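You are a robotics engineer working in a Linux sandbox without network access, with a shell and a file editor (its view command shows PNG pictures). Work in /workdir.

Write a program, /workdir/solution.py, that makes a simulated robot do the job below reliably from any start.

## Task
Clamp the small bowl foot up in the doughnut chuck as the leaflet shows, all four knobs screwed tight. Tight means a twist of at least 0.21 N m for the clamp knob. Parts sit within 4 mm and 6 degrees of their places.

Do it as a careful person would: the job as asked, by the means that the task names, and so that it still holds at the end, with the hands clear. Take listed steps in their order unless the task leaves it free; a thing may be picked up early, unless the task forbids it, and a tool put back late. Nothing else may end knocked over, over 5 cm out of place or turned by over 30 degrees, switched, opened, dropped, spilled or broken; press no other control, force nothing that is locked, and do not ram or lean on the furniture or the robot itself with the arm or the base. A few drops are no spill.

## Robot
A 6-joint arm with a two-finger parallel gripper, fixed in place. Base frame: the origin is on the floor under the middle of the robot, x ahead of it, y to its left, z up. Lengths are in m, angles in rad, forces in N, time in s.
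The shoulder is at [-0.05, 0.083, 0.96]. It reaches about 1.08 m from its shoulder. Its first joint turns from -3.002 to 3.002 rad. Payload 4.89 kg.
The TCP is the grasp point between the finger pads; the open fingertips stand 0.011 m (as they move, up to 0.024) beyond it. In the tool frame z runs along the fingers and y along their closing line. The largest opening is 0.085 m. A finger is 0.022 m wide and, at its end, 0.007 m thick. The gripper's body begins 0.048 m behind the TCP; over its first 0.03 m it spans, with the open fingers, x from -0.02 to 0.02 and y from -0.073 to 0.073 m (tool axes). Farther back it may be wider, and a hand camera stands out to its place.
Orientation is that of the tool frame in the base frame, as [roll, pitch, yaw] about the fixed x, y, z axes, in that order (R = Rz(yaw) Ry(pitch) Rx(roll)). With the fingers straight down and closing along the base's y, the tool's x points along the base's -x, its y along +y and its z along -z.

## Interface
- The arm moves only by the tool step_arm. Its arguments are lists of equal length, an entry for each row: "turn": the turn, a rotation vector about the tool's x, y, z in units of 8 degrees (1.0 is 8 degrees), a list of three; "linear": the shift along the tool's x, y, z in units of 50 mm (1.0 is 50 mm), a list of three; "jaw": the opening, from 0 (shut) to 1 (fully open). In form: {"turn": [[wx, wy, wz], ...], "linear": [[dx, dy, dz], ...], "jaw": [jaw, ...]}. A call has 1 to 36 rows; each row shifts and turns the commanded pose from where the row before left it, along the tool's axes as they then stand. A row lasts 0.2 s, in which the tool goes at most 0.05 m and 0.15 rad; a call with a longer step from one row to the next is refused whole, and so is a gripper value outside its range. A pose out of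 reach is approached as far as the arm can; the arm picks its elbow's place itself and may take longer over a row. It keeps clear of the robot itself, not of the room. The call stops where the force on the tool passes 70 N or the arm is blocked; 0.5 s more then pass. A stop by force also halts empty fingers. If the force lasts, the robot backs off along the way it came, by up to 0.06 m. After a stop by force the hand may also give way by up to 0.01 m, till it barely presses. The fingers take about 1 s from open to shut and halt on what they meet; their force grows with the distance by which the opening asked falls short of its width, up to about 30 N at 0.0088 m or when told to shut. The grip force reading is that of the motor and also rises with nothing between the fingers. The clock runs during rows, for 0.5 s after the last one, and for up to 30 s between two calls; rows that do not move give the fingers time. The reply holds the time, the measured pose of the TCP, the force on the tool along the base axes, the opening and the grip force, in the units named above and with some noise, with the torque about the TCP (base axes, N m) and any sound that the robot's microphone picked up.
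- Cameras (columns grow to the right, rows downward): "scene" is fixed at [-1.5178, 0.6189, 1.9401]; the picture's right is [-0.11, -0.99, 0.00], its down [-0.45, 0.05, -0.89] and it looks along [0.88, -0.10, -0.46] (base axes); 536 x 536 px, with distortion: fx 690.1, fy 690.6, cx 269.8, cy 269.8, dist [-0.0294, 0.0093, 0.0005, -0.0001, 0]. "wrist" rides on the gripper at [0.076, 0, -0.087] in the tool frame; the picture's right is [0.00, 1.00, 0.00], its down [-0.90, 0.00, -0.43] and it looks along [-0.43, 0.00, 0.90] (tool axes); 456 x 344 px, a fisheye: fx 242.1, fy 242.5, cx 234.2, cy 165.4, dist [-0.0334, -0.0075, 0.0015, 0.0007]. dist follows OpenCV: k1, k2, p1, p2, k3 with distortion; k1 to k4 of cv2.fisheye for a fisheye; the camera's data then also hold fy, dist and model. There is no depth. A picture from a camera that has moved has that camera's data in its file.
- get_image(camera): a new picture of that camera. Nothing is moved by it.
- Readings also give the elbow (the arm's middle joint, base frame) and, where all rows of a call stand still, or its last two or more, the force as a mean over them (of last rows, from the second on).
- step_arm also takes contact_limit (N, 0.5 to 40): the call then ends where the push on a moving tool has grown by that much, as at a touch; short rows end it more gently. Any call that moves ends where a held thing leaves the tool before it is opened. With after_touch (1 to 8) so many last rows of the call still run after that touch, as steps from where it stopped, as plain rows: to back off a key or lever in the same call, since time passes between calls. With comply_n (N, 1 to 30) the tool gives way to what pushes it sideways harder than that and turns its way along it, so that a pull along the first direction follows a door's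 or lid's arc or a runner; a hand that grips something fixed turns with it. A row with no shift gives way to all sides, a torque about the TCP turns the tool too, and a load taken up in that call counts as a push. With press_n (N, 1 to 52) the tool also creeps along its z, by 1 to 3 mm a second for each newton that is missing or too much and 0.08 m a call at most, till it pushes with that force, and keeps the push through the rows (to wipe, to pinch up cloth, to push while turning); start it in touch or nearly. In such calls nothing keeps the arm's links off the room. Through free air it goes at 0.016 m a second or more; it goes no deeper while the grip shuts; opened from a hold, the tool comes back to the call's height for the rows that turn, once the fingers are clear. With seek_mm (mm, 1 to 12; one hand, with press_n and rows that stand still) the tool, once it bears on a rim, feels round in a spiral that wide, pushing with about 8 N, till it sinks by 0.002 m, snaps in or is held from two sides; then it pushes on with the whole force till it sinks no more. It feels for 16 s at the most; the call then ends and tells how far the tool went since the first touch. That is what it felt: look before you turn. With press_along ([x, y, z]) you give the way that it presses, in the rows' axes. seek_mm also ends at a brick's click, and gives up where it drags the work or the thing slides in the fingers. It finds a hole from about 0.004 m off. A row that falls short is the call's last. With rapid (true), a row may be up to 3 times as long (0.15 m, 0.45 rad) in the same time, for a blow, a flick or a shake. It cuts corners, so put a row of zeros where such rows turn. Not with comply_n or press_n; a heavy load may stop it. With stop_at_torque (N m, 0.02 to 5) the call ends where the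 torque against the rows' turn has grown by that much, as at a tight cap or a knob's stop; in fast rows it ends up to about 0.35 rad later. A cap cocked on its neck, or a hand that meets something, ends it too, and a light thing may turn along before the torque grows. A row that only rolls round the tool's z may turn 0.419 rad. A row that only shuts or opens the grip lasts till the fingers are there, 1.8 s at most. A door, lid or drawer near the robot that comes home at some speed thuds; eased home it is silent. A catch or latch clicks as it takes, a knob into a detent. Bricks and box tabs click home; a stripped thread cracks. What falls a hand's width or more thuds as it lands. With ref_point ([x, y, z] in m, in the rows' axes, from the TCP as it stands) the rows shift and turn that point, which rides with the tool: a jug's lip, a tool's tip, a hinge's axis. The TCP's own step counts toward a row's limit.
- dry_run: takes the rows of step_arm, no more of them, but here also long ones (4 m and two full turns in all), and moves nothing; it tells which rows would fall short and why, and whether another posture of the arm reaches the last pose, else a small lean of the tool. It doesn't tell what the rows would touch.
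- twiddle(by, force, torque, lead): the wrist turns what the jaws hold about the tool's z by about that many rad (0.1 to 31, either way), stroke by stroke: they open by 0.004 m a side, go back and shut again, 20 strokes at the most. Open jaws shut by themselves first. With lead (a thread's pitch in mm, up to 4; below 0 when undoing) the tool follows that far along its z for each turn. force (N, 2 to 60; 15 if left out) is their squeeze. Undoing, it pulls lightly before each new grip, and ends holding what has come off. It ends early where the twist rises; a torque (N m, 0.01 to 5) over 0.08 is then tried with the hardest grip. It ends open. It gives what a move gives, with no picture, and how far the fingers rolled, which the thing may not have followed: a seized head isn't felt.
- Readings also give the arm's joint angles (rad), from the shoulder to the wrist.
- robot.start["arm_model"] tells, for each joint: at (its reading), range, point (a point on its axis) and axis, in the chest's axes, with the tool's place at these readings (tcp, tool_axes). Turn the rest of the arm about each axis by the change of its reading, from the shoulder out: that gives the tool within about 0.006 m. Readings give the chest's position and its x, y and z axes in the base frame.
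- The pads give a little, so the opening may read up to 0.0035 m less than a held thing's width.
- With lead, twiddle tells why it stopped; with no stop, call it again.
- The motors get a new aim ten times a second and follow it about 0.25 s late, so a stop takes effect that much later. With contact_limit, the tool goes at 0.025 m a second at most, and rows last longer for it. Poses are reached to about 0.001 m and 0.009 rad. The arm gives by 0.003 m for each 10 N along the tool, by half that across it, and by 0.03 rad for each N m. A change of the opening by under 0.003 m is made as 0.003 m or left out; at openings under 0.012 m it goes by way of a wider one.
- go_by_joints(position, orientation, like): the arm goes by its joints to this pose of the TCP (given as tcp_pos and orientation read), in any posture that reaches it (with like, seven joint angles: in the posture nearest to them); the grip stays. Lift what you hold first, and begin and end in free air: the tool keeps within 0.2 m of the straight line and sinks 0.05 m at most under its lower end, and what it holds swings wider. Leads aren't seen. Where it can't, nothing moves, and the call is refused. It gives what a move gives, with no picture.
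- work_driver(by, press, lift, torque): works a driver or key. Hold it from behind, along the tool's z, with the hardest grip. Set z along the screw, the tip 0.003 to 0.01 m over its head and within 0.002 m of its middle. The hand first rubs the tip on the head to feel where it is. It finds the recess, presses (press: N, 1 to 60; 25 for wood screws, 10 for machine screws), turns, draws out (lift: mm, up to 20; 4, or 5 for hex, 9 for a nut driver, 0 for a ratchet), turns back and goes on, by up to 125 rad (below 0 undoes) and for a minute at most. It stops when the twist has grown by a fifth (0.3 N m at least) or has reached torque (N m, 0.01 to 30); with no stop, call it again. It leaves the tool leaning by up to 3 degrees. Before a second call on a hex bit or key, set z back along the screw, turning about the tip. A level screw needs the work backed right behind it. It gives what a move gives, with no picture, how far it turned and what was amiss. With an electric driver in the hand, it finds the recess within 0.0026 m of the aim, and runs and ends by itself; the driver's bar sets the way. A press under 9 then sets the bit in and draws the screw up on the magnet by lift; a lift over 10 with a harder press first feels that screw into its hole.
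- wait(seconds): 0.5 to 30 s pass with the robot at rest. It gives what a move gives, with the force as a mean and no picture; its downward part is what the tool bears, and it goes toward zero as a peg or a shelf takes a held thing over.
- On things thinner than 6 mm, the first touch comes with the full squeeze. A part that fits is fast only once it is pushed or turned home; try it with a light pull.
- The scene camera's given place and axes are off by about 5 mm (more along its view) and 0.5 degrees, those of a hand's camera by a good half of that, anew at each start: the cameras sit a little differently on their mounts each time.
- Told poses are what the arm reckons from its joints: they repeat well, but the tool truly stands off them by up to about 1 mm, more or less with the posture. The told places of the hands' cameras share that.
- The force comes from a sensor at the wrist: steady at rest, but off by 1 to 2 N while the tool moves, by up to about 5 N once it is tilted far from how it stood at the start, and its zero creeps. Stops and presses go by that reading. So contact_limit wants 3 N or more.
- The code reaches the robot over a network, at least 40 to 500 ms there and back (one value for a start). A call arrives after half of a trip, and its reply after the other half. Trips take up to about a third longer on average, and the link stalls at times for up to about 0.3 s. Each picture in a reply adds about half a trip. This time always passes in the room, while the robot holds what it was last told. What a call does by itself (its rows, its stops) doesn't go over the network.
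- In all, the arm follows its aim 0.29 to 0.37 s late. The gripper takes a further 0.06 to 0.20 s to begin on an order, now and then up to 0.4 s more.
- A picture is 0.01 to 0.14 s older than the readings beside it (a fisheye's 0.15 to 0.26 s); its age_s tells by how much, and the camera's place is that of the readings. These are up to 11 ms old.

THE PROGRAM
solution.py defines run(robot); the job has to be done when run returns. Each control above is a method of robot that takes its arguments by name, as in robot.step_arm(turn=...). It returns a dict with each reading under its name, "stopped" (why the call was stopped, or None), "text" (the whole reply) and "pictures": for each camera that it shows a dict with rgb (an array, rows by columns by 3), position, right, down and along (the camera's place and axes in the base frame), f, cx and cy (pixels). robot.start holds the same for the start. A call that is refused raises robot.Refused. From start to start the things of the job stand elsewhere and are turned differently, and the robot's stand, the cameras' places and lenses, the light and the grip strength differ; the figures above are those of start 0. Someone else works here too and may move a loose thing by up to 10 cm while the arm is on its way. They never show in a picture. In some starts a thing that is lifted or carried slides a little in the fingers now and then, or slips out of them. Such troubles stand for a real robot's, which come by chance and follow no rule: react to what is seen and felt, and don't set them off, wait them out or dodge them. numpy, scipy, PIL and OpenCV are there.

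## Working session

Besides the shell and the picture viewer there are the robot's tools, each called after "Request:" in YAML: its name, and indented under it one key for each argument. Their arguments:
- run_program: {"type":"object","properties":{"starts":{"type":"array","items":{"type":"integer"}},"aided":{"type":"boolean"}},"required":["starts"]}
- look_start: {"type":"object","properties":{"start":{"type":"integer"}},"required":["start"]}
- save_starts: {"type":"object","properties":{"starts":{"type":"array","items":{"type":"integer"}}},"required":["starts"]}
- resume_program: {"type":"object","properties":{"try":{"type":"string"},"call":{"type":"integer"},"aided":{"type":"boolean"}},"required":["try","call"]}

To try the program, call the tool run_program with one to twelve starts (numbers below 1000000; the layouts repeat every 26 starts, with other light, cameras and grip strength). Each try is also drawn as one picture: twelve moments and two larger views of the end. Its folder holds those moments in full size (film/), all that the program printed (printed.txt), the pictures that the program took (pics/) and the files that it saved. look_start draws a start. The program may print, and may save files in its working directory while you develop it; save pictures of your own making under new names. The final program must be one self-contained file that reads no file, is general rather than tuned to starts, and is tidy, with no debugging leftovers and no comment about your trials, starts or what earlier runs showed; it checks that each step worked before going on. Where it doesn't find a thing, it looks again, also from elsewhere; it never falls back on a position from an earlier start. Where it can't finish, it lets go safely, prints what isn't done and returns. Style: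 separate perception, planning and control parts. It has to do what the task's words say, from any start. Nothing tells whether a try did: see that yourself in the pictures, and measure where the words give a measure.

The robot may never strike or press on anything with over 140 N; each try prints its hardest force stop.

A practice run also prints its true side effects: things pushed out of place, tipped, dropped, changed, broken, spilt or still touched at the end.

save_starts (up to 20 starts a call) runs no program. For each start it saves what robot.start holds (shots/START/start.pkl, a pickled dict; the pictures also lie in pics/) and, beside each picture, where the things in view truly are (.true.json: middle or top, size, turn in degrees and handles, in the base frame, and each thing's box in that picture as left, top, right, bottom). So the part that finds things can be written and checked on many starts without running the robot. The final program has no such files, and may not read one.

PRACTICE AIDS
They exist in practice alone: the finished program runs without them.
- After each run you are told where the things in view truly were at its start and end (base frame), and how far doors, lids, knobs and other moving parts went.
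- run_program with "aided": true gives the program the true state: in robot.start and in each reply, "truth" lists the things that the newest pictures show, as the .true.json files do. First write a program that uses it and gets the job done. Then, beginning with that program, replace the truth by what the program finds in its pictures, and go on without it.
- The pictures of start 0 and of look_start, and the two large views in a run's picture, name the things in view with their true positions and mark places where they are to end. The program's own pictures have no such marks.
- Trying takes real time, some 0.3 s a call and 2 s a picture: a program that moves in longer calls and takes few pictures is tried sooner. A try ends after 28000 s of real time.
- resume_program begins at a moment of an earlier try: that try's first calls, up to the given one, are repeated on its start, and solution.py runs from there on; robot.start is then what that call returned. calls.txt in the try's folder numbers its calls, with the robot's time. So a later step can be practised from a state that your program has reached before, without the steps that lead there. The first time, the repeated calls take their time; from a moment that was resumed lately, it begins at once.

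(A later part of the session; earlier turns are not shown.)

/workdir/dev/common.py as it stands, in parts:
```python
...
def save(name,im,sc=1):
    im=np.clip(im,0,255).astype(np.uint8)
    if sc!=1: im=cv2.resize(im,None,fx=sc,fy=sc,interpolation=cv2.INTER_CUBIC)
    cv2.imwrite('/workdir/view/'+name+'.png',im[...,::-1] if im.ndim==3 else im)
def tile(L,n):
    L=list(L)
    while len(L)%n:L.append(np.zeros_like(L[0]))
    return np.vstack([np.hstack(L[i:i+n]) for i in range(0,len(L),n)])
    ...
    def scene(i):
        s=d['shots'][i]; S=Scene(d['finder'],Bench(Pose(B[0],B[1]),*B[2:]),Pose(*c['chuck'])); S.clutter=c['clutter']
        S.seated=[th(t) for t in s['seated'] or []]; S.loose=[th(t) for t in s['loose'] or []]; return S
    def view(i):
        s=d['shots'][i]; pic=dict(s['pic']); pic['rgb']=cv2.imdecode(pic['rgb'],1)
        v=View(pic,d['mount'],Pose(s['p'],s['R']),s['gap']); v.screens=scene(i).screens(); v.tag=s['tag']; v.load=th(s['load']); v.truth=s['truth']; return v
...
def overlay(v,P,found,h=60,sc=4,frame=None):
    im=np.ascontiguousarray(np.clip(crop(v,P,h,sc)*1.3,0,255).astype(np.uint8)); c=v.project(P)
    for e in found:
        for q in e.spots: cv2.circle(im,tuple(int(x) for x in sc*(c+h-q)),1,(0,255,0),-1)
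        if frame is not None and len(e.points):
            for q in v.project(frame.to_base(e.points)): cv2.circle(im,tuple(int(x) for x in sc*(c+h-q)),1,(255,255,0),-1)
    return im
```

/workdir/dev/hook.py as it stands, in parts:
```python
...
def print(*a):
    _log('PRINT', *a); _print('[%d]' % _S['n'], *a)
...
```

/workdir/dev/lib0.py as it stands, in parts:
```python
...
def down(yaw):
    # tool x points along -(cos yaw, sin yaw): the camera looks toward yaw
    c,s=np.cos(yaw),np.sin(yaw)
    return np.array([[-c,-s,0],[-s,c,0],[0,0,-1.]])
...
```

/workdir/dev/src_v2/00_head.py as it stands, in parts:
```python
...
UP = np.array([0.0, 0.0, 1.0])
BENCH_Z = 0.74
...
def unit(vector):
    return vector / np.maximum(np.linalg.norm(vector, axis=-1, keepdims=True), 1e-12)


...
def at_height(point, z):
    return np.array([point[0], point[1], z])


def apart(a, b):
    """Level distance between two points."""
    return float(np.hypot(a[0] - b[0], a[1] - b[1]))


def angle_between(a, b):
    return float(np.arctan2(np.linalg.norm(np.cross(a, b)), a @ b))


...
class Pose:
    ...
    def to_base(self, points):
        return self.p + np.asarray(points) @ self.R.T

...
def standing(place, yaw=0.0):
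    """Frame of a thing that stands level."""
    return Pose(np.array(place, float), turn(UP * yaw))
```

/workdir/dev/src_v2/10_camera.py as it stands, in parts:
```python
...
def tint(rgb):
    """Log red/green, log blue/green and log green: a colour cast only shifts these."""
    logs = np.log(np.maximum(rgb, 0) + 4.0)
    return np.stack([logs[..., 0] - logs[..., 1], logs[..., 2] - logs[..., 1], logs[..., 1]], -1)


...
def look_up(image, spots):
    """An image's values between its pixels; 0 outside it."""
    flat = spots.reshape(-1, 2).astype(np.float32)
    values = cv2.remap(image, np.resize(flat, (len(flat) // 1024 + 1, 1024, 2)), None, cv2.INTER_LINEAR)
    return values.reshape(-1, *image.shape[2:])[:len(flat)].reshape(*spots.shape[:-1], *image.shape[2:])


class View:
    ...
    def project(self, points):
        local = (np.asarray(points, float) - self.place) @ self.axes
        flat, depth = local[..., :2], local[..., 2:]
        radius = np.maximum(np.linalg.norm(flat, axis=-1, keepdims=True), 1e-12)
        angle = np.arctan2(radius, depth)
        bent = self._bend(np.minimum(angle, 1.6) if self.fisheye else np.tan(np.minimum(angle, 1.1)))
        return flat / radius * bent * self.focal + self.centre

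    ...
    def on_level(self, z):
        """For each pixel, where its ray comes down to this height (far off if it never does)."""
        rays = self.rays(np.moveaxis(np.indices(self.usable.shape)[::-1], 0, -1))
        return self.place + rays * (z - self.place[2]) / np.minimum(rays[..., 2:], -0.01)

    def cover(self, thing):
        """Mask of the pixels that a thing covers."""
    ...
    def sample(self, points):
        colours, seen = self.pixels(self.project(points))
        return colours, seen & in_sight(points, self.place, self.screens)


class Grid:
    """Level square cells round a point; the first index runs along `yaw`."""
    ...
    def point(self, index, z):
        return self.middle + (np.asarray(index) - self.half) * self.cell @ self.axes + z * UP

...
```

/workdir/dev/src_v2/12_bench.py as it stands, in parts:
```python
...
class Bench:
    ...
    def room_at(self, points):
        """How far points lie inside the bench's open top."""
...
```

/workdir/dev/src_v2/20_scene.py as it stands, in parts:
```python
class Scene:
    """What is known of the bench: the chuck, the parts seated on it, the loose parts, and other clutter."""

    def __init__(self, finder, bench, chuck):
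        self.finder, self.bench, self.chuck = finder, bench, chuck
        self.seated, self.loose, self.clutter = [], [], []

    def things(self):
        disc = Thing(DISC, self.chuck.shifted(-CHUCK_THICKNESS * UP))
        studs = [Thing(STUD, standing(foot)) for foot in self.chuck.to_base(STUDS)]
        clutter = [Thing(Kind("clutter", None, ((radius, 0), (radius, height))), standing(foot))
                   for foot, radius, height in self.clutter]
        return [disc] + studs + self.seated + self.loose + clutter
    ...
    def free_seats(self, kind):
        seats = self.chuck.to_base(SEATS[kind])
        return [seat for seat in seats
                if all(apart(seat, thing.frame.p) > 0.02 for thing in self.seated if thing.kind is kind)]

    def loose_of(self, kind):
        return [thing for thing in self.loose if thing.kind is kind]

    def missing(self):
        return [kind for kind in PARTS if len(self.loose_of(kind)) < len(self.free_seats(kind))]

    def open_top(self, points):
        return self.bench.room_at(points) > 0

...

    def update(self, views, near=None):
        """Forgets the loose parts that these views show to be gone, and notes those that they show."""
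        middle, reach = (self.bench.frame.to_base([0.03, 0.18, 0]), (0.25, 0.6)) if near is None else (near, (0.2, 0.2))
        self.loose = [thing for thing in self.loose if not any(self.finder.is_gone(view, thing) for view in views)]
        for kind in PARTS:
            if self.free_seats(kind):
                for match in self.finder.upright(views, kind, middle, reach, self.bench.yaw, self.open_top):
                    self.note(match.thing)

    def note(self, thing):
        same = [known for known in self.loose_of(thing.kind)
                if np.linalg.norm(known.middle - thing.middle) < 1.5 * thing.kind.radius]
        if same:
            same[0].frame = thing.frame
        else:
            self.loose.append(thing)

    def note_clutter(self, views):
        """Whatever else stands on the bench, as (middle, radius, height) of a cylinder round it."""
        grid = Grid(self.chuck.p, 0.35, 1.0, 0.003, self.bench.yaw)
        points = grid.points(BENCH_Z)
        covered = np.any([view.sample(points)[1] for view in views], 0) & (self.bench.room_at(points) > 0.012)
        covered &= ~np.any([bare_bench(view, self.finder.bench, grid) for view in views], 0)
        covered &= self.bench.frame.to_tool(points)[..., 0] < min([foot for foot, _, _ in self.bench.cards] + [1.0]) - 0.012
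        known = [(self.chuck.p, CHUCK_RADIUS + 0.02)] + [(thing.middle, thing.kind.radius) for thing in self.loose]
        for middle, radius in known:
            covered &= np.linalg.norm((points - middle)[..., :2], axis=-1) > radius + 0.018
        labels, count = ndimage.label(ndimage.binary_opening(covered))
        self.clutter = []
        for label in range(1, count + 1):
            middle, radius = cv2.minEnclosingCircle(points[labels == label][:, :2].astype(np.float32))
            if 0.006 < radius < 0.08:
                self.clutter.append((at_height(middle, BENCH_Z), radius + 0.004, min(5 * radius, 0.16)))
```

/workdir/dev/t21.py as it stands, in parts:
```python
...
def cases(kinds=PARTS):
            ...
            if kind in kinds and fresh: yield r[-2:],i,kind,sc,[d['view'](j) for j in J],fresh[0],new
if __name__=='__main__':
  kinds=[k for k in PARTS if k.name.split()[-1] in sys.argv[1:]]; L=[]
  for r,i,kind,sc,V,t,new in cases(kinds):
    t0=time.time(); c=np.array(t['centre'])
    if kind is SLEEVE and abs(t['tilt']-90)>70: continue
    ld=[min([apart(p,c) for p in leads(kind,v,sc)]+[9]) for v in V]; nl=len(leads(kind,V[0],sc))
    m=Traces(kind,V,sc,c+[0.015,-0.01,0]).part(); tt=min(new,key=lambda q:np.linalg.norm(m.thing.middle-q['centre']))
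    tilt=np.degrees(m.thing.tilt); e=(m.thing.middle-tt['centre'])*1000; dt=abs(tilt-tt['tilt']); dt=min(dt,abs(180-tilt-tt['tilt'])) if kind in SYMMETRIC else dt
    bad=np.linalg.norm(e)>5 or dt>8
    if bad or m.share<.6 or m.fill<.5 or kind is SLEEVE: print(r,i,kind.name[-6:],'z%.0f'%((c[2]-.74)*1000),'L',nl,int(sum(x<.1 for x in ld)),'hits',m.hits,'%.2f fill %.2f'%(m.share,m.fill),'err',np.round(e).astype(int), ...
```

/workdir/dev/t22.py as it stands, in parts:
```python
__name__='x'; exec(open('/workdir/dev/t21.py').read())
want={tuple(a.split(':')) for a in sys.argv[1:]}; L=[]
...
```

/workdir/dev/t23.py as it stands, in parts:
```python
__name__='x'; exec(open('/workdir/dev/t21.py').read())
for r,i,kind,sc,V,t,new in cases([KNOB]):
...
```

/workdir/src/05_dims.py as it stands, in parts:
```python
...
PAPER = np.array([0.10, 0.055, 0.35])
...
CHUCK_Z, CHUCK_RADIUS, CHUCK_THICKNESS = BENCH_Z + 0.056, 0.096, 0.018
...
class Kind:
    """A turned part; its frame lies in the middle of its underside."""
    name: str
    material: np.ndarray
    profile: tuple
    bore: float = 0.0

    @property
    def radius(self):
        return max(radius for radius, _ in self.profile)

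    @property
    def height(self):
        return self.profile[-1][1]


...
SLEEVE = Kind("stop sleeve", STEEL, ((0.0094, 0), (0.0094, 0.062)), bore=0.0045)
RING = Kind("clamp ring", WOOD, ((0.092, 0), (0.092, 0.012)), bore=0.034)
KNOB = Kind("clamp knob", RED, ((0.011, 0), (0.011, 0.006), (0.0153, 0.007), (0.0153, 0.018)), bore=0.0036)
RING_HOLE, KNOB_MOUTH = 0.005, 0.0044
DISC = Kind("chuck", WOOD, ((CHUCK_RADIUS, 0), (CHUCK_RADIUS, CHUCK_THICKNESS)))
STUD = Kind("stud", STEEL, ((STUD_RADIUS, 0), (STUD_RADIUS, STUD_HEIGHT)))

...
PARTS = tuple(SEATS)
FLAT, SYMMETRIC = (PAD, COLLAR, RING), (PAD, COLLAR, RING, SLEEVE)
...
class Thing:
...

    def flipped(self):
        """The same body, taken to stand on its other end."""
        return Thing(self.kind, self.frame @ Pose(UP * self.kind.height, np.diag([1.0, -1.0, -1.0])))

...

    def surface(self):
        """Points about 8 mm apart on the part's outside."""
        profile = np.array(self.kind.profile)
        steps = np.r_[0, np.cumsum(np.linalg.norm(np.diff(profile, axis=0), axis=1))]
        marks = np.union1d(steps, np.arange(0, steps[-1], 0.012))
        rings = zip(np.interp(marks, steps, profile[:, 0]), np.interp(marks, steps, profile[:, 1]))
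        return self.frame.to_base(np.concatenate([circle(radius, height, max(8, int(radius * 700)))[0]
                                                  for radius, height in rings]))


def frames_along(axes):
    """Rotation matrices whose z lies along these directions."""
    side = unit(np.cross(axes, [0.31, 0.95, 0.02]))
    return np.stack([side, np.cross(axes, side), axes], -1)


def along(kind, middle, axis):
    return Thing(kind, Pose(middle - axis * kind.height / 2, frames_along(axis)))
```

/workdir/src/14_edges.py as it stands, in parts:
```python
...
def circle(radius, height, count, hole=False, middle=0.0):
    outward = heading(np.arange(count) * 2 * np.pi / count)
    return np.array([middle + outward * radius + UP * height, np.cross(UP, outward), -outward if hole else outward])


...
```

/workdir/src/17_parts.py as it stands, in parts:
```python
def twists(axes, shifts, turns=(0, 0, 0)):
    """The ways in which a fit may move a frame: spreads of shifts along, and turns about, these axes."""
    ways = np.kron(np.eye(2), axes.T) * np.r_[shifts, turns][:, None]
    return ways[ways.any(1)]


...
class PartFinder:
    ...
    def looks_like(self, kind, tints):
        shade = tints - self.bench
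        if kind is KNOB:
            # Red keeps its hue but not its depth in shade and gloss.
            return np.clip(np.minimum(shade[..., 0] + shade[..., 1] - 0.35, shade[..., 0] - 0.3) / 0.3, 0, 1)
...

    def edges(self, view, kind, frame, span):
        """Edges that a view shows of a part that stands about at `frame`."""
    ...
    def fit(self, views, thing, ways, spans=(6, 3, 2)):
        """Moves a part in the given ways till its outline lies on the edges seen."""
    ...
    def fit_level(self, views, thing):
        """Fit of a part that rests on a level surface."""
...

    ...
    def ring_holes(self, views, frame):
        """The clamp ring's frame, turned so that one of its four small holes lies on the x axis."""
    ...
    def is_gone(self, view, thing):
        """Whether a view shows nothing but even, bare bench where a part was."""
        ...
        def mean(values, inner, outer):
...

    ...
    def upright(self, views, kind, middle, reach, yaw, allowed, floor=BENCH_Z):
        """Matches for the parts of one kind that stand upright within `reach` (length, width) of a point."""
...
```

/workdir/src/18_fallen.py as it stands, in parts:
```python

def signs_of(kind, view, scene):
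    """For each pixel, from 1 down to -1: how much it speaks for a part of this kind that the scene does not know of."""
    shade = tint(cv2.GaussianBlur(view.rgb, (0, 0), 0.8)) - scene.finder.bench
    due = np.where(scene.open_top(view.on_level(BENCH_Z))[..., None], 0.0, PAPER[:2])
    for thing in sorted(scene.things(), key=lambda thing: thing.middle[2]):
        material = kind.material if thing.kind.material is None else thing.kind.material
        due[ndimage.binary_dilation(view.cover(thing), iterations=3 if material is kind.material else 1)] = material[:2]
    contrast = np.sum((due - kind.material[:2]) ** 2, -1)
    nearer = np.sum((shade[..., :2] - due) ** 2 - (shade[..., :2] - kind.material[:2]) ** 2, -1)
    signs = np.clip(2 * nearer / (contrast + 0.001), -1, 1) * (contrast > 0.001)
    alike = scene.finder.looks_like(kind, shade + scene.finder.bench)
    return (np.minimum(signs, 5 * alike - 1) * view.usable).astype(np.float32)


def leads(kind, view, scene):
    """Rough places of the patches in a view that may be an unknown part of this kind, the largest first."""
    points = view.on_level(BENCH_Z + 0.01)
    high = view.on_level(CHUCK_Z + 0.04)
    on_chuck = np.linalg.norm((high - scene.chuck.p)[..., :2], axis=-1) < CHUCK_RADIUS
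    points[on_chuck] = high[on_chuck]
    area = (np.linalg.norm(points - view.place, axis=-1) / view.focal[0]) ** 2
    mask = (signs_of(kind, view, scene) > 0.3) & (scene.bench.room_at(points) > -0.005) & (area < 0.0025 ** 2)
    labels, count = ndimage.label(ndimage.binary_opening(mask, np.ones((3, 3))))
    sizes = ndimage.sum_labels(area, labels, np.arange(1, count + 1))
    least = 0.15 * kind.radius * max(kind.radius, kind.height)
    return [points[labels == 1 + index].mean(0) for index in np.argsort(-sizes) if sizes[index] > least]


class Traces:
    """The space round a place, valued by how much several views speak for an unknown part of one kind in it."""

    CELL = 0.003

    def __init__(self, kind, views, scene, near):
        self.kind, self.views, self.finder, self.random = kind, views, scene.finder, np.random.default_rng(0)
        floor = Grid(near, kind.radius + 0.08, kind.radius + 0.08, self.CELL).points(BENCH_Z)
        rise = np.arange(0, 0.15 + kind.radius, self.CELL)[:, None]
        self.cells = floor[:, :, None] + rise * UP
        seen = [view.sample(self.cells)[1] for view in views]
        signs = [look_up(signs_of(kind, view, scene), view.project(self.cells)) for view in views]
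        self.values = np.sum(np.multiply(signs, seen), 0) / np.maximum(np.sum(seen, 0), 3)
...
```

```bash
cd /workdir && export OMP_NUM_THREADS=1 OPENBLAS_NUM_THREADS=1 && python3 - <<'E'
p='src/05_dims.py'; s=open(p).read()
s=s.replace('''    def flipped(self):''','''    @property
    def stands_on_bench(self):
        return self.tilt < 0.001 and abs(self.frame.p[2] - BENCH_Z) < 0.0005

    def flipped(self):''')
s=s.replace('''        """Points about 8 mm apart on the part's outside."""
        profile = np.array(self.kind.profile)
''','''        """Points about 10 mm apart on the part's flank, and on the faces of a flat one."""
        profile = np.array(self.kind.profile)
        if self.kind in FLAT:
            profile = np.array([(self.kind.bore, 0), *profile, (self.kind.bore, self.kind.height)])
''')
open(p,'w').write(s)

open('src/18_fallen.py','w').write('''

def signs_of(kind, view, scene):
    """For each pixel, from 1 down to -1: how much it speaks for a part of this kind that the scene does not know of."""
    shade = tint(cv2.GaussianBlur(view.rgb, (0, 0), 0.8)) - scene.finder.bench
    due = np.where(scene.open_top(view.on_level(BENCH_Z))[..., None], 0.0, PAPER[:2])
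    for thing in sorted(scene.things(), key=lambda thing: thing.middle[2]):
        material = kind.material if thing.kind.material is None else thing.kind.material
        due[ndimage.binary_dilation(view.cover(thing), iterations=3 if material is kind.material else 1)] = material[:2]
    contrast = np.sum((due - kind.material[:2]) ** 2, -1)
    nearer = np.sum((shade[..., :2] - due) ** 2 - (shade[..., :2] - kind.material[:2]) ** 2, -1)
    signs = np.clip(2 * nearer / (contrast + 0.001), -1, 1) * (contrast > 0.001)
    alike = scene.finder.looks_like(kind, shade + scene.finder.bench)
    return (np.minimum(signs, 5 * alike - 1) * view.usable).astype(np.float32)


@dataclass
class Lead:
    """A patch in a view that may be an unknown part of this kind; `point` is a guess on its line of sight."""
    kind: Kind
    view: View
    point: np.ndarray

    def passes(self, points):
        return np.linalg.norm(np.cross(points - self.point, unit(self.point - self.view.place)), axis=-1)


def leads(kind, view, scene):
    """The leads in a view, the largest first."""
    points = view.on_level(BENCH_Z + 0.01)
    high = view.on_level(CHUCK_Z + 0.04)
    on_chuck = np.linalg.norm((high - scene.chuck.p)[..., :2], axis=-1) < CHUCK_RADIUS
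    points[on_chuck] = high[on_chuck]
    area = (np.linalg.norm(points - view.place, axis=-1) / view.focal[0]) ** 2
    mask = (signs_of(kind, view, scene) > 0.3) & (scene.bench.room_at(points) > -0.005) & (area < 0.0025 ** 2)
    labels, count = ndimage.label(ndimage.binary_opening(mask, np.ones((3, 3))))
    sizes = ndimage.sum_labels(area, labels, np.arange(1, count + 1))
    least = 0.15 * kind.radius * max(kind.radius, kind.height)
    return [Lead(kind, view, points[labels == 1 + index].mean(0)) for index in np.argsort(-sizes) if sizes[index] > least]


class Traces:
    """The space round a lead, valued by how much several views speak for an unknown part in it."""

    CELL = 0.003

    def __init__(self, lead, views, scene):
        self.lead, self.kind, self.views, self.scene = lead, lead.kind, views, scene
        self.random, radius = np.random.default_rng(0), lead.kind.radius
        rise = np.arange(0, 0.15 + radius, self.CELL)[:, None]
        self.cells = Grid(lead.point, radius + 0.08, radius + 0.08, self.CELL).points(BENCH_Z)[:, :, None] + rise * UP
        seen = [view.sample(self.cells)[1] for view in views]
        signs = [look_up(signs_of(self.kind, view, scene), view.project(self.cells)) for view in views]
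        self.values = np.sum(np.multiply(signs, seen), 0) / np.maximum(np.sum(seen, 0), 3)
        # A leaflet leans back, and its drawings are no parts.
        self.values[scene.bench.room_at(self.cells - 0.4 * rise * scene.bench.frame.R[:, 0]) < -0.003] = -1
        self.shape = 0.92 * self.random.permutation(along(self.kind, 0 * UP, UP).surface())[:80]

    def fill(self, middles, axes):
        """Mean value on the surface of parts in these poses."""
        points = middles[..., None, :] + self.shape @ np.swapaxes(frames_along(axes), -1, -2)
        index = np.moveaxis(points - self.cells[0, 0, 0], -1, 0) / self.CELL
        return ndimage.map_coordinates(self.values, index, order=1, cval=-1).mean(-1)

    def likely_poses(self):
        """Distinct poses that fill well, the best first: a random search from many directions of the axis."""
        kind, random, size = self.kind, self.random, (80, 150)
        smooth = ndimage.gaussian_filter(self.values, 1) - 2 * (self.lead.passes(self.cells) > kind.radius + 0.015)
        seeds = self.cells[smooth >= smooth.max() - 0.2]
        axes = np.repeat(unit(random.normal(size=(size[0], 1, 3))), size[1], axis=1)
        axes[:8] = UP
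        middles = random.choice(seeds, size) - np.einsum("...ij,...j", frames_along(axes), random.choice(self.shape, size))
        for spread in np.geomspace(1, 0.12, 8):
            best = np.arange(size[0]), self.fill(middles, axes).argmax(1)
            noise = random.normal(size=(2, *size, 3)) * spread * (np.arange(size[1]) > 0)[:, None]
            middles = middles[best][:, None] + noise[0] * (0.003 + 0.1 * kind.radius)
            axes = unit(axes[best][:, None] + noise[1] * (0.2 if kind in SYMMETRIC else 0.05))
        things = []
        for group in np.argsort(-self.fill(middles[:, 0], axes[:, 0])):
            middle, axis = middles[group, 0], axes[group, 0]
            axis = -axis if kind in SYMMETRIC and axis[2] < 0 else axis
            if all(angle_between(axis, known.frame.R[:, 2]) > 0.4 or np.linalg.norm(middle - known.middle) > 0.015
                   for known in things):
                things.append(along(kind, middle, axis))
        return things[:4 if kind in SYMMETRIC else 30]

    def best_fit(self, things, ways):
        """The best of the fits from these poses, and its worth; one that does not fill is worth nothing."""
        matches = [self.scene.finder.fit(self.views, thing, ways, (7, 4, 2, 2)) for thing in things]
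        fills = [self.fill(match.thing.middle, match.thing.frame.R[:, 2]) for match in matches]
        worths = [match.hits * (fill + 0.5) * (fill > 0 and match.good) for match, fill in zip(matches, fills)]
        return matches[np.argmax(worths)], max(worths)

    def part(self):
        """The match for the part, in whatever pose it lies; None if the lead was a false one."""
        things, free = self.likely_poses(), twists(np.eye(3), (0.01,) * 3, (0.2,) * 3)
        rough = self.best_fit(things, free)[0].thing
        match, worth = self.best_fit([rough], free)
        if things[0].surface()[:, 2].min() < BENCH_Z + 0.01:
            resting = self.best_fit(things[0].resting() + rough.resting(), twists(np.eye(3), (0.01, 0.01, 0), (0, 0, 0.2)))
            if resting[1] > (0.6 if self.kind is SLEEVE else 0.85) * worth:
                match, worth = resting
        return match if worth else None
''')

p='src/20_scene.py'; s=open(p).read()
old=s[s.index("    def update(self"):s.index("    def note_clutter")]
new='''    def update(self, views, near=None):
        """Forgets the loose parts that these views show to be gone, and notes those that stand upright on the bench."""
        middle, reach = (self.bench.frame.to_base([0.03, 0.18, 0]), (0.25, 0.6)) if near is None else (near, (0.2, 0.2))
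        self.loose = [thing for thing in self.loose if not any(self.finder.is_gone(view, thing) for view in views)]
        for kind in PARTS:
            # A fallen part can pass for an upright one, unless it is as slender as a sleeve.
            if self.free_seats(kind) and (kind is SLEEVE or kind is not self.fallen):
                for match in self.finder.upright(views, kind, middle, reach, self.bench.yaw, self.open_top):
                    self.note(match.thing)

    def examine(self, lead, views):
        """Notes what views from several sides show a lead to be."""
        def vacant(points):
            others = [thing.middle for thing in self.seated + self.loose if thing.kind is SLEEVE]
            return np.all([np.linalg.norm((points - other)[..., :2], axis=-1) > 0.016 for other in others], 0)

        self.update(views, lead.point)
        if lead.kind not in self.missing():
            return
        matches = [Traces(lead, views, self).part()]
        if lead.kind is SLEEVE:
            matches += [self.finder.fit_level(views, Thing(SLEEVE, standing(seat))) for seat in self.free_seats(SLEEVE)]
            for floor in np.arange(BENCH_Z + 0.007, CHUCK_Z + 0.075, 0.007):
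                matches += self.finder.upright(views, SLEEVE, lead.point, (0.06, 0.06), 0.0, vacant, floor)
        matches = [match for match in matches if match and match.good and match.hits >= 30]
        if matches:
            thing = max(matches, key=lambda match: match.hits).thing
            self.note(Thing(RING, self.finder.ring_holes(views, thing.frame)) if thing.kind is RING else thing)
            self.fallen = None

    def is_on_seat(self, thing):
        """Whether a part sits on a free seat; a knob may yet have to be screwed down."""
        return thing.tilt < 0.08 and any(
            apart(seat, thing.frame.p) < 0.0035 and -0.003 < thing.frame.p[2] - seat[2] < 0.003 + THREAD * (thing.kind is KNOB)
            for seat in self.free_seats(thing.kind))

    def note(self, thing):
        self.clutter = [piece for piece in self.clutter if apart(piece[0], thing.middle) > thing.kind.radius]
        same = [known for known in self.loose_of(thing.kind)
                if np.linalg.norm(known.middle - thing.middle) < 1.5 * thing.kind.radius]
        if not same:
            (self.seated if self.is_on_seat(thing) else self.loose).append(thing)
        elif same[0].stands_on_bench:
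            same[0].frame = thing.frame

'''
s=s.replace(old,new).replace('''        self.seated, self.loose, self.clutter = [], [], []
''','''        self.seated, self.loose, self.clutter = [], [], []
        self.fallen = None
''').replace('''the loose parts, and other clutter."""''','''the loose parts, and other clutter.

    `fallen` is the kind of a part that has left the fingers and is not found yet.
    """''')
open(p,'w').write(s)
p='src/05_dims.py'; s=open(p).read()
s=s.replace("RING_HOLE, KNOB_MOUTH = 0.005, 0.0044\n","RING_HOLE, KNOB_MOUTH = 0.005, 0.0044\nTHREAD, LEAD = 0.008, 0.00125   # how far a knob is screwed down, and by how much in one turn\n")
open(p,'w').write(s)
p='dev/t21.py'; s=open(p).read()
s=s[:s.index("if __name__")]+'''if __name__=='__main__':
  kinds=[k for k in PARTS if k.name.split()[-1] in sys.argv[1:]]; L=[]
  for r,i,kind,sc,V,t,new in cases(kinds):
    t0=time.time(); c=np.array(t['centre']); out=[]
    # earlier fallen things are masked as clutter
    for q in new:
        if q is not t: sc.clutter.append((at_height(q['centre'],.74),0.035,q['centre'][2]-.70))
    ld=leads(kind,V[0],sc) or leads(kind,V[1],sc)
    for l in ld[:4]:
        if sum(v.sample(l.point[None])[1][0] for v in V)<2: out.append('far'); continue
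        keep=list(sc.loose),list(sc.seated),list(sc.clutter); sc.fallen=kind; sc.missing=lambda:[kind]*(len([x for x in sc.loose+sc.seated if x.kind is kind and x not in keep[0]+keep[1]])==0)
        sc.examine(l,V); got=[x for x in sc.loose+sc.seated if x.kind is kind and x not in keep[0]+keep[1]]
        sc.loose,sc.seated,sc.clutter=keep
        if not got: out.append('none(%d)'%(1000*l.passes(c))); continue
        th=got[0]; tt=min(new,key=lambda q:np.linalg.norm(th.middle-q['centre']))
        tilt=np.degrees(th.tilt); e=(th.middle-tt['centre'])*1000; dt=abs(tilt-tt['tilt']); dt=min(dt,abs(180-tilt-tt['tilt'])) if kind in SYMMETRIC else dt
        bad=np.linalg.norm(e)>4 or dt>6
        out.append('BAD%s/%.0f'%(np.round(e).astype(int),tilt) if bad else 'ok')
    if out[:1]!=['ok'] or any('BAD' in o for o in out): print(r,i,kind.name[-6:],'z%.0f tilt %d'%((c[2]-.74)*1000,t['tilt']),out,'%.0fs'%(time.time()-t0),flush=True)
    L.append(1)
  print(len(L),'cases')
'''
open(p,'w').write(s)
E
(python3 dev/t21.py knob block bowl > /tmp/k.txt & python3 dev/t21.py sleeve pad collar ring > /tmp/s.txt; wait; cat /tmp/k.txt /tmp/s.txt)
```

```text
66 60 p knob z9 tilt 0 ['far'] 0s
68 79 p knob z16 tilt 90 [] 0s
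69 51 p knob z9 tilt 180 ['BAD[2 1 0]/55'] 5s
69 57 p knob z65 tilt 180 ['far'] 0s
71 24 bowl z89 tilt 172 ['none(10)'] 4s
29 cases
66 29 collar z91 tilt 134 ['none(63)', 'none(14)', 'none(77)'] 9s
66 35 sleeve z9 tilt 90 [] 0s
66 41 sleeve z31 tilt 0 ['none(108)', 'ok', 'none(270)'] 7s
67 22 collar z4 tilt 0 ['none(371)', 'ok'] 7s
67 50 p ring z85 tilt 64 ['none(29)', 'none(282)'] 9s
68 38 sleeve z9 tilt 90 ['none(4)', 'none(190)', 'none(183)'] 9s
68 44 sleeve z87 tilt 0 ['none(81)', 'ok'] 6s
69 20 collar z81 tilt 29 ['none(192)', 'ok', 'none(92)'] 10s
69 26 sleeve z9 tilt 90 ['none(374)', 'none(399)', 'ok', 'none(236)'] 12s
69 32 sleeve z9 tilt 90 ['none(115)', 'none(168)', 'ok', 'none(220)'] 12s
69 38 sleeve z31 tilt 0 ['none(230)', 'none(270)', 'ok', 'ok'] 7s
70 38 sleeve z31 tilt 0 ['none(182)'] 4s
70 44 sleeve z31 tilt 0 ['none(194)', 'ok', 'none(426)'] 8s
71 36 sleeve z50 tilt 0 ['none(20)', 'none(107)', 'ok'] 9s
71 48 sleeve z9 tilt 90 ['none(280)'] 3s
41 cases
```

```bash
cd /workdir && export OMP_NUM_THREADS=1 OPENBLAS_NUM_THREADS=1 && cat > dev/t22.py <<'E'
__name__='x'; exec(open('/workdir/dev/t21.py').read())
want={tuple(a.split(':')) for a in sys.argv[1:]}; L=[]
bf=Traces.best_fit
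def bf2(s,things,ways):
    m,w=bf(s,things,ways); print('    n',len(things),'hits',m.hits,'%.2f fill %.2f'%(m.share,s.fill(m.thing.middle,m.thing.frame.R[:,2])),'tilt %.0f'%np.degrees(m.thing.tilt),np.round((m.thing.middle-c)*1000),'worth %.0f'%w); s.last=m; return m,w
Traces.best_fit=bf2
for r,i,kind,sc,V,t,new in cases():
    if (r,str(i)) not in want: continue
    c=np.array(t['centre']); print(r,i,kind.name,t['tilt'],[[int(1000*l.passes(c)) for l in leads(kind,v,sc)] for v in V])
    ld=min([l for v in V for l in leads(kind,v,sc)]+[Lead(kind,V[0],c+0.02)],key=lambda l:l.passes(c))
    T=Traces(ld,V,sc); m=T.part() or T.last
    for v in (V*2)[:4]:
        h=22 if kind is KNOB else 32 if kind is SLEEVE else 90
        L.append(overlay(v,c,sc.finder.edges(v,kind,m.thing.frame,2),h,220/2/h)[:220,:220])
save('a',tile([cv2.resize(x,(220,220)) for x in L],8))
E
python3 dev/t22.py 69:51 66:29 67:50 68:38 71:48 68:79 71:24 70:38
```

```text
66 29 cork collar 134 [[63, 14, 77], [63, 8, 116, 105, 103], [16, 86], [29, 77]]
    n 4 hits 199 0.39 fill 0.39 tilt 45 [ 0. -1.  1.] worth 0
    n 1 hits 200 0.39 fill 0.39 tilt 45 [ 0. -1.  1.] worth 0
67 50 clamp ring 64 [[29, 282], [20], [46], [2]]
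    n 4 hits 122 0.13 fill 0.44 tilt 75 [ 1. -1.  2.] worth 0
    n 1 hits 115 0.13 fill 0.44 tilt 76 [ 1. -1.  3.] worth 0
    n 2 hits 29 0.09 fill 0.02 tilt 0 [ 12. -10. -79.] worth 0
68 38 stop sleeve 90 [[54, 6, 190, 183], [53, 8], [52, 8], [58, 7]]
    n 4 hits 48 0.32 fill 0.26 tilt 94 [12. 11.  1.] worth 0
    n 1 hits 35 0.23 fill 0.02 tilt 96 [10. 13. -0.] worth 0
    n 8 hits 111 0.73 fill 0.11 tilt 90 [ 1. -1.  0.] worth 67
68 79 clamp knob 90 [[17], [15], [30, 6], [16]]
    n 30 hits 236 0.93 fill 0.32 tilt 3 [-22. -23.  -6.] worth 194
    n 1 hits 236 0.93 fill 0.24 tilt 6 [-23. -24.  -6.] worth 174
    n 20 hits 230 0.91 fill 0.30 tilt 0 [-22. -23.  -7.] worth 185
69 51 clamp knob 180 [[116], [0, 181], [174, 8], [163, 10]]
    n 28 hits 111 0.74 fill 0.43 tilt 177 [ 0. -0.  1.] worth 103
    n 1 hits 108 0.72 fill 0.43 tilt 177 [ 0. -0.  1.] worth 100
    n 20 hits 98 0.67 fill 0.44 tilt 180 [ 0. -0.  0.] worth 92
70 38 stop sleeve 0 [[40, 20], [182, 19], [16, 59, 89], [38, 8]]
    n 4 hits 189 0.74 fill 0.14 tilt 1 [-52.   7.  56.] worth 122
    n 1 hits 192 0.75 fill 0.14 tilt 1 [-52.   6.  56.] worth 123
71 24 bowl 172 [[10], [11], [6], [11]]
    n 30 hits 317 0.88 fill 0.68 tilt 171 [ 1. -1.  1.] worth 373
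    n 1 hits 311 0.86 fill 0.68 tilt 171 [ 1. -1.  1.] worth 366
71 48 stop sleeve 90 [[280, 104, 116], [131, 368, 107, 78], [94, 12, 93, 203], [123, 26]]
    n 4 hits 34 0.81 fill 0.12 tilt 89 [ 3. -1.  2.] worth 21
    n 1 hits 38 0.90 fill -0.15 tilt 97 [ 5. -1. -2.] worth 0
    n 8 hits 38 0.90 fill 0.11 tilt 90 [4. 0. 0.] worth 23
```

View /workdir/view/a.png

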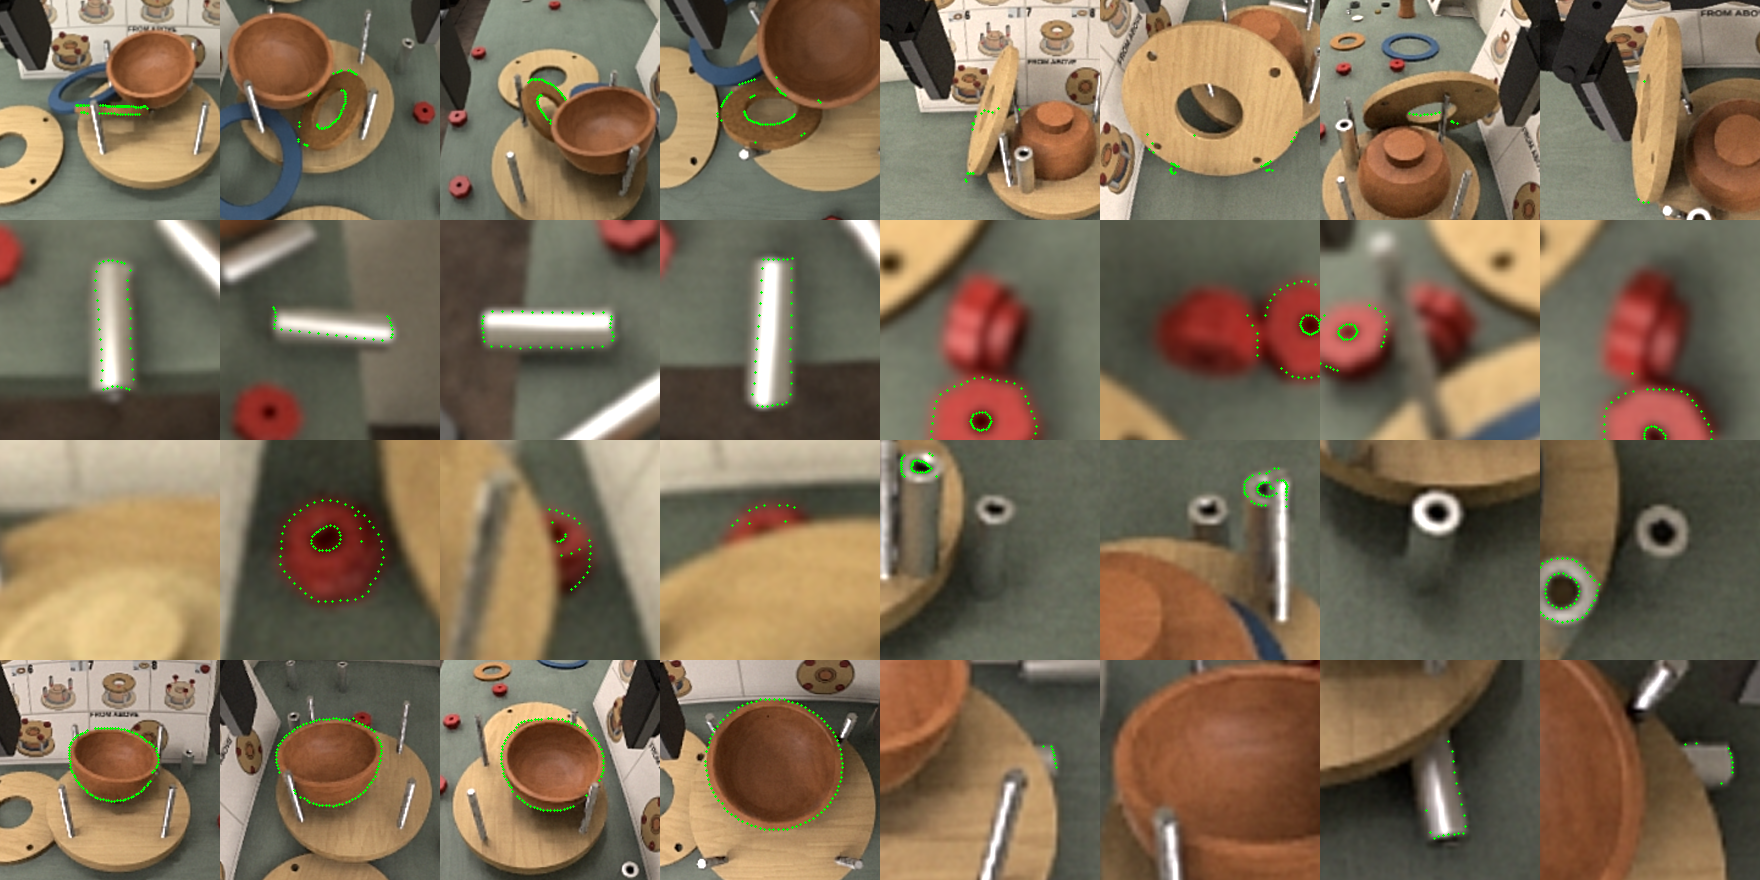

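```bash
cd /workdir && export OMP_NUM_THREADS=1 OPENBLAS_NUM_THREADS=1 && python3 - <<'E'
p='src/18_fallen.py'; s=open(p).read()
s=s.replace("(fill > 0 and match.good) for","(fill > 0 and fill + match.share > 0.65) for")
s=s.replace("(0.6 if self.kind is SLEEVE else 0.85) * worth","(0.85 if radius > 0.02 else 0.65) * worth").replace("if radius > 0.02 else 0.65","if self.kind.radius > 0.02 else 0.65")
s=s.replace("along(self.kind, 0 * UP, UP).surface())[:80]","along(self.kind, 0 * UP, UP).surface(faces=False))[:80]")
open(p,'w').write(s)
p='src/05_dims.py'; s=open(p).read()
s=s.replace("def surface(self):","def surface(self, faces=True):").replace("if self.kind in FLAT:\n            profile","if faces and self.kind in FLAT:\n            profile")
open(p,'w').write(s)
p='src/20_scene.py'; s=open(p).read()
s=s.replace('''            matches += [self.finder.fit_level(views, Thing(SLEEVE, standing(seat))) for seat in self.free_seats(SLEEVE)]
''','''            seated = [self.finder.fit_level(views, Thing(SLEEVE, standing(seat))) for seat in self.free_seats(SLEEVE)]
            matches += [match for match in seated if match.good]
''').replace("if match and match.good and match.hits >= 30","if match and match.hits >= 30")
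open(p,'w').write(s)
p='dev/t21.py'; s=open(p).read()
s=s.replace("0.035,q['centre'][2]-.70","0.032 if abs(q['tilt']-90)<20 and kind is SLEEVE else kind.radius,2*(q['centre'][2]-.74)")
open(p,'w').write(s)
E
(python3 dev/t21.py knob block bowl > /tmp/k.txt & python3 dev/t21.py sleeve pad collar ring > /tmp/s.txt; wait; cat /tmp/k.txt /tmp/s.txt); python3 dev/t22.py 67:50 71:24
```

```text
65 66 p knob z16 tilt 90 [] 0s
66 60 p knob z9 tilt 0 ['far'] 0s
69 51 p knob z9 tilt 180 ['BAD[2 1 0]/55'] 5s
69 57 p knob z65 tilt 180 ['far'] 0s
71 24 bowl z89 tilt 172 ['BAD[  6 -17   6]/139'] 5s
29 cases
66 35 sleeve z9 tilt 90 [] 0s
66 41 sleeve z31 tilt 0 ['none(108)', 'ok', 'none(270)'] 6s
67 22 collar z4 tilt 0 ['BAD[ 408 -253  102]/11', 'ok'] 6s
67 50 p ring z85 tilt 64 ['none(29)', 'none(282)'] 9s
68 38 sleeve z9 tilt 90 ['none(5)', 'none(190)', 'none(183)'] 9s
68 44 sleeve z87 tilt 0 ['none(81)', 'ok'] 6s
69 20 collar z81 tilt 29 ['none(192)', 'ok', 'none(92)'] 10s
69 26 sleeve z9 tilt 90 ['none(374)', 'none(399)', 'ok', 'none(236)'] 13s
69 32 sleeve z9 tilt 90 ['none(115)', 'none(168)', 'ok', 'none(220)'] 13s
69 38 sleeve z31 tilt 0 ['none(230)', 'none(270)', 'ok', 'ok'] 8s
70 44 sleeve z31 tilt 0 ['none(194)', 'ok', 'none(426)'] 8s
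71 36 sleeve z50 tilt 0 ['none(20)', 'none(107)', 'ok'] 8s
71 48 sleeve z9 tilt 90 ['none(280)'] 3s
41 cases
67 50 clamp ring 64 [[29, 282], [20], [46], [2]]
    n 4 hits 150 0.17 fill 0.41 tilt 67 [-3.  3.  7.] worth 0
    n 1 hits 159 0.18 fill 0.40 tilt 67 [-3.  3.  8.] worth 0
    n 2 hits 25 0.08 fill -0.20 tilt 0 [ 13.  -6. -79.] worth 0
71 24 bowl 172 [[10], [11], [6], [11]]
    n 30 hits 317 0.88 fill 0.68 tilt 171 [ 1. -1.  1.] worth 373
    n 1 hits 311 0.86 fill 0.68 tilt 171 [ 1. -1.  1.] worth 366
```

```bash
cd /workdir && export OMP_NUM_THREADS=1 OPENBLAS_NUM_THREADS=1 && cat > dev/t24.py <<'E'
__name__='x'; exec(open('/workdir/dev/t21.py').read())
for r,i,kind,sc,V,t,new in cases([RING]):
    if (r,i)!=('67',50): continue
    c=np.array(t['centre']); print(t)
    ld=min([l for v in V for l in leads(kind,v,sc)],key=lambda l:l.passes(c)); T=Traces(ld,V,sc)
    for th in T.likely_poses():
        print('start',np.round((th.middle-c)*1000),np.round(th.frame.R[:,2],2),T.fill(th.middle,th.frame.R[:,2]))
        for spans in ((7,4,2,2),(14,10,7,4,2)):
            m=sc.finder.fit(V,th,twists(np.eye(3),(.01,)*3,(.2,)*3),spans); print('   ',m.hits,'%.2f'%m.share,np.round((m.thing.middle-c)*1000),np.round(m.thing.frame.R[:,2],2))
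    m=sc.finder.fit(V,T.likely_poses()[0],twists(np.eye(3),(.01,)*3,(.2,)*3),(14,10,7,4,2))
    L=[]
    for v in V:
        im=overlay(v,c,sc.finder.edges(v,kind,m.thing.frame,4),100,2.2)
        for q in v.project(m.thing.surface(False)): cv2.circle(im,tuple(int(x) for x in 2.2*(v.project(c)+100-q)),1,(0,0,255),-1)
        L.append(im)
    save('a',tile(L,4))
E
python3 dev/t24.py
```

```text
{'name': 'clamp ring', 'centre': [0.624, 0.616, 0.825], 'size': [0.184, 0.184, 0.012], 'yaw': 121.0, 'tilt': 64, 'foot_top_z': [0.728, 0.922]}
start [ 5.  8. -3.] [-0.65  0.67  0.36] 0.6251743429899653
    150 0.17 [-3.  3.  7.] [-0.67  0.63  0.4 ]
    386 0.43 [0. 1. 1.] [-0.69  0.58  0.44]
start [14. -5. -2.] [-0.74  0.62  0.27] 0.40160920758691443
    117 0.13 [10. -3. -8.] [-0.76  0.57  0.31]
    141 0.15 [ 2. -0. -2.] [-0.75  0.53  0.4 ]
start [-12. -21.  -3.] [-0.77  0.55  0.33] 0.2867415385971642
    102 0.11 [-11. -18.   2.] [-0.79  0.52  0.32]
    376 0.42 [0. 1. 1.] [-0.69  0.58  0.44]
start [ 26. -49. -60.] [0.1  0.21 0.97] 0.30676088312986816
    24 0.16 [ 19. -59. -60.] [0.08 0.18 0.98]
    24 0.10 [ 21. -61. -69.] [ 0.55 -0.06  0.84]
```

View /workdir/view/a.png

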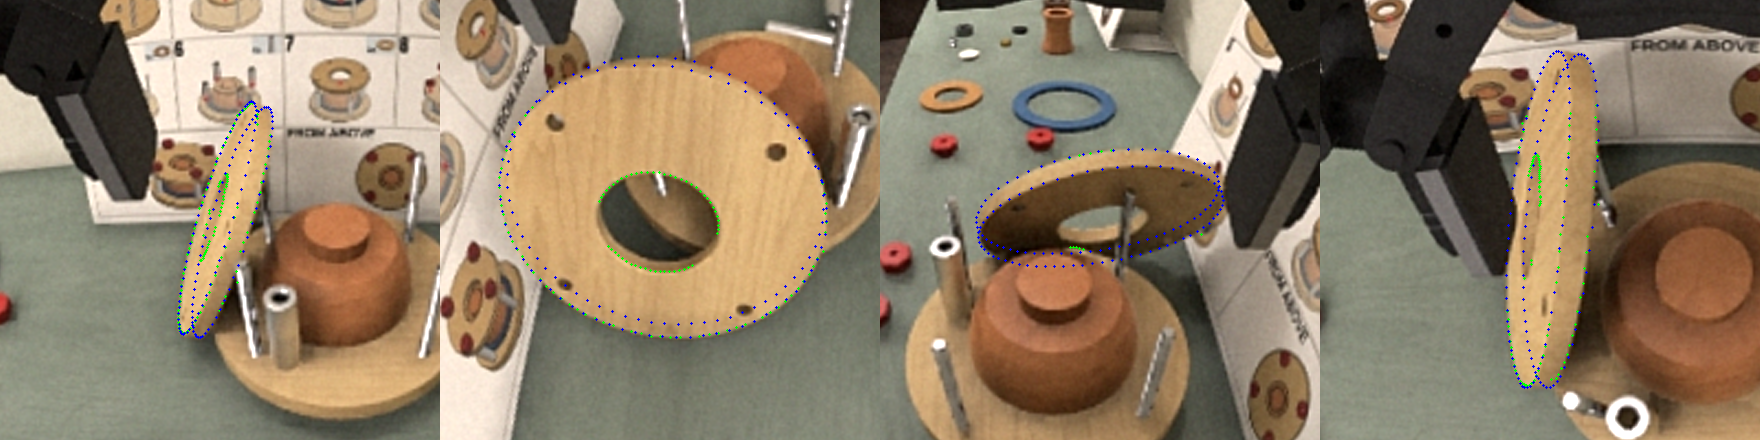

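```bash
cd /workdir && export OMP_NUM_THREADS=1 OPENBLAS_NUM_THREADS=1 && python3 - <<'E'
p='src/18_fallen.py'; s=open(p).read()
s=s.replace('''        matches = [self.scene.finder.fit(self.views, thing, ways, (7, 4, 2, 2)) for thing in things]
''','''        spans = (14, 10, 7, 4, 2) if self.kind.radius > 0.02 else (7, 4, 2, 2)
        matches = [self.scene.finder.fit(self.views, thing, ways, spans) for thing in things]
''')
open(p,'w').write(s)
p='dev/t21.py'; s=open(p).read()
s=s.replace("if __name__=='__main__':\n","""if __name__=='__main__':
  _p=Traces.part; LAST={}
  def _part(s):
    m=_p(s); LAST['m']=m and ' h%d s%.2f f%.2f'%(m.hits,m.share,s.fill(m.thing.middle,m.thing.frame.R[:,2])) or ''; return m
  Traces.part=_part
""").replace("out.append('BAD%s/%.0f'%(np.round(e).astype(int),tilt) if bad else 'ok')","out.append('BAD%s/%.0f'%(np.round(e).astype(int),tilt)+LAST.get('m','') if bad else 'ok')")
open(p,'w').write(s)
E
(python3 dev/t21.py knob block bowl > /tmp/k.txt & python3 dev/t21.py pad collar ring > /tmp/s.txt; wait; cat /tmp/k.txt /tmp/s.txt)
```

```text
65 66 p knob z16 tilt 90 [] 0s
66 11  block z31 tilt 14 ['BAD[-6  4  0]/15 h103 s0.74 f0.86', 'none(504)', 'none(241)', 'none(509)'] 23s
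66 60 p knob z9 tilt 0 ['far'] 0s
69 51 p knob z9 tilt 180 ['BAD[2 1 0]/55 h150 s0.76 f0.05'] 5s
69 57 p knob z65 tilt 180 ['far'] 0s
29 cases
67 22 collar z4 tilt 0 ['none(371)', 'ok'] 8s
69 20 collar z81 tilt 29 ['none(192)', 'ok', 'none(92)'] 11s
16 cases
```

```bash
cd /workdir && sed -i 's/spans = (14, 10, 7, 4, 2) if self.kind.radius > 0.02 else/spans = (14, 10, 7, 4, 2) if self.kind in FLAT else/' src/18_fallen.py; for k in block pad bowl collar ring knob; do grep -E "FELL|DROP" runs/024_*/log.txt | grep -E "$k" | awk '{$1="";$2="";$3=""; print}' | sed 's/centring block\|rim pad\|bowl\|cork collar\|clamp ring\|clamp knob//' | tr -s ' ' | tr '\n' ' ' | sed "s/DROP/\n$k/g" | cut -c1-150; done
```

```text
 
block [ 0. -0. 0.215]  FELL [ 0.085 -0.282 0.031] tilt 14  
block [-0.012 0. 0.185]  FELL [-1.135 -0.254 -0.714] tilt 145 
 
pad [0.002 0.004 0.198]  FELL [0.067 0.087 0.044] tilt 36  
pad [0.015 0.322 0.155]  FELL [0.052 0.422 0.004] tilt 0  
pad [0.072 0.391 0.128]  FELL [0.113 0.482 0.004] tilt 0 
 
bowl [-0. 0. 0.185]  FELL [ 0.04 -0.002 0.095] tilt 166  
bowl [0. 0.001 0.185]  FELL [0.004 0.002 0.086] tilt 0  
bowl [-0.047 -0.058 0.226]  FELL [-0.116 -0.146 0.03 ] tilt 0  
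bowl [ 0. -0.001 0.224]  FELL [-0.004 -0.277 0.03 ] tilt 0  
bowl [-0. 0. 0.185]  FELL [0.025 0.01 0.089] tilt 172 
 
collar [-0.001 -0. 0.178]  [-0.02 0.047 0.091] tilt 134  
collar [-0.075 0.325 0.199]  FELL [-0.101 0.468 0.004] tilt 0  [-0.117 0.486 0.187]  [-0.118 0.491 0.004] tilt 0  
collar [0. 0.001 0.159]  FELL [-0.052 0.008 0.081] tilt 29  
collar [-0.036 0.361 0.199]  FELL [-0.044 0.477 0.004] tilt 0  [-0.022 0.142 0.197]  [-0.06 0.301 0.017] tilt 17 
 [-0. 0. 0.182]  [0.023 0.129 0.065] tilt 41  [-0.001 -0. 0.201]  [0.026 0.163 0.037] tilt 20  
ring [ 0. -0. 0.215]  FELL [ 0.085 -0.282 0.031] tilt 14  [-0.003 0.032 0.201]  [-0.021 0.197 0.036] tilt 19  [0.001 0.008 0.2 ]  [0.046 0.091 0.085] 
ring [-0.012 0. 0.185]  FELL [-1.135 -0.254 -0.714] tilt 145  [0.025 0.206 0.076]  [0.025 0.212 0.006] tilt 0 
 [ 0.056 -0.055 0.184]  [ 0.028 -0.024 0.127] tilt 0  [ 0.056 -0.055 0.183]  [ 0.124 -0.079 0.009] tilt 180  [ 0.132 -0.009 0.016] tilt 90  [-0.056 0.
```

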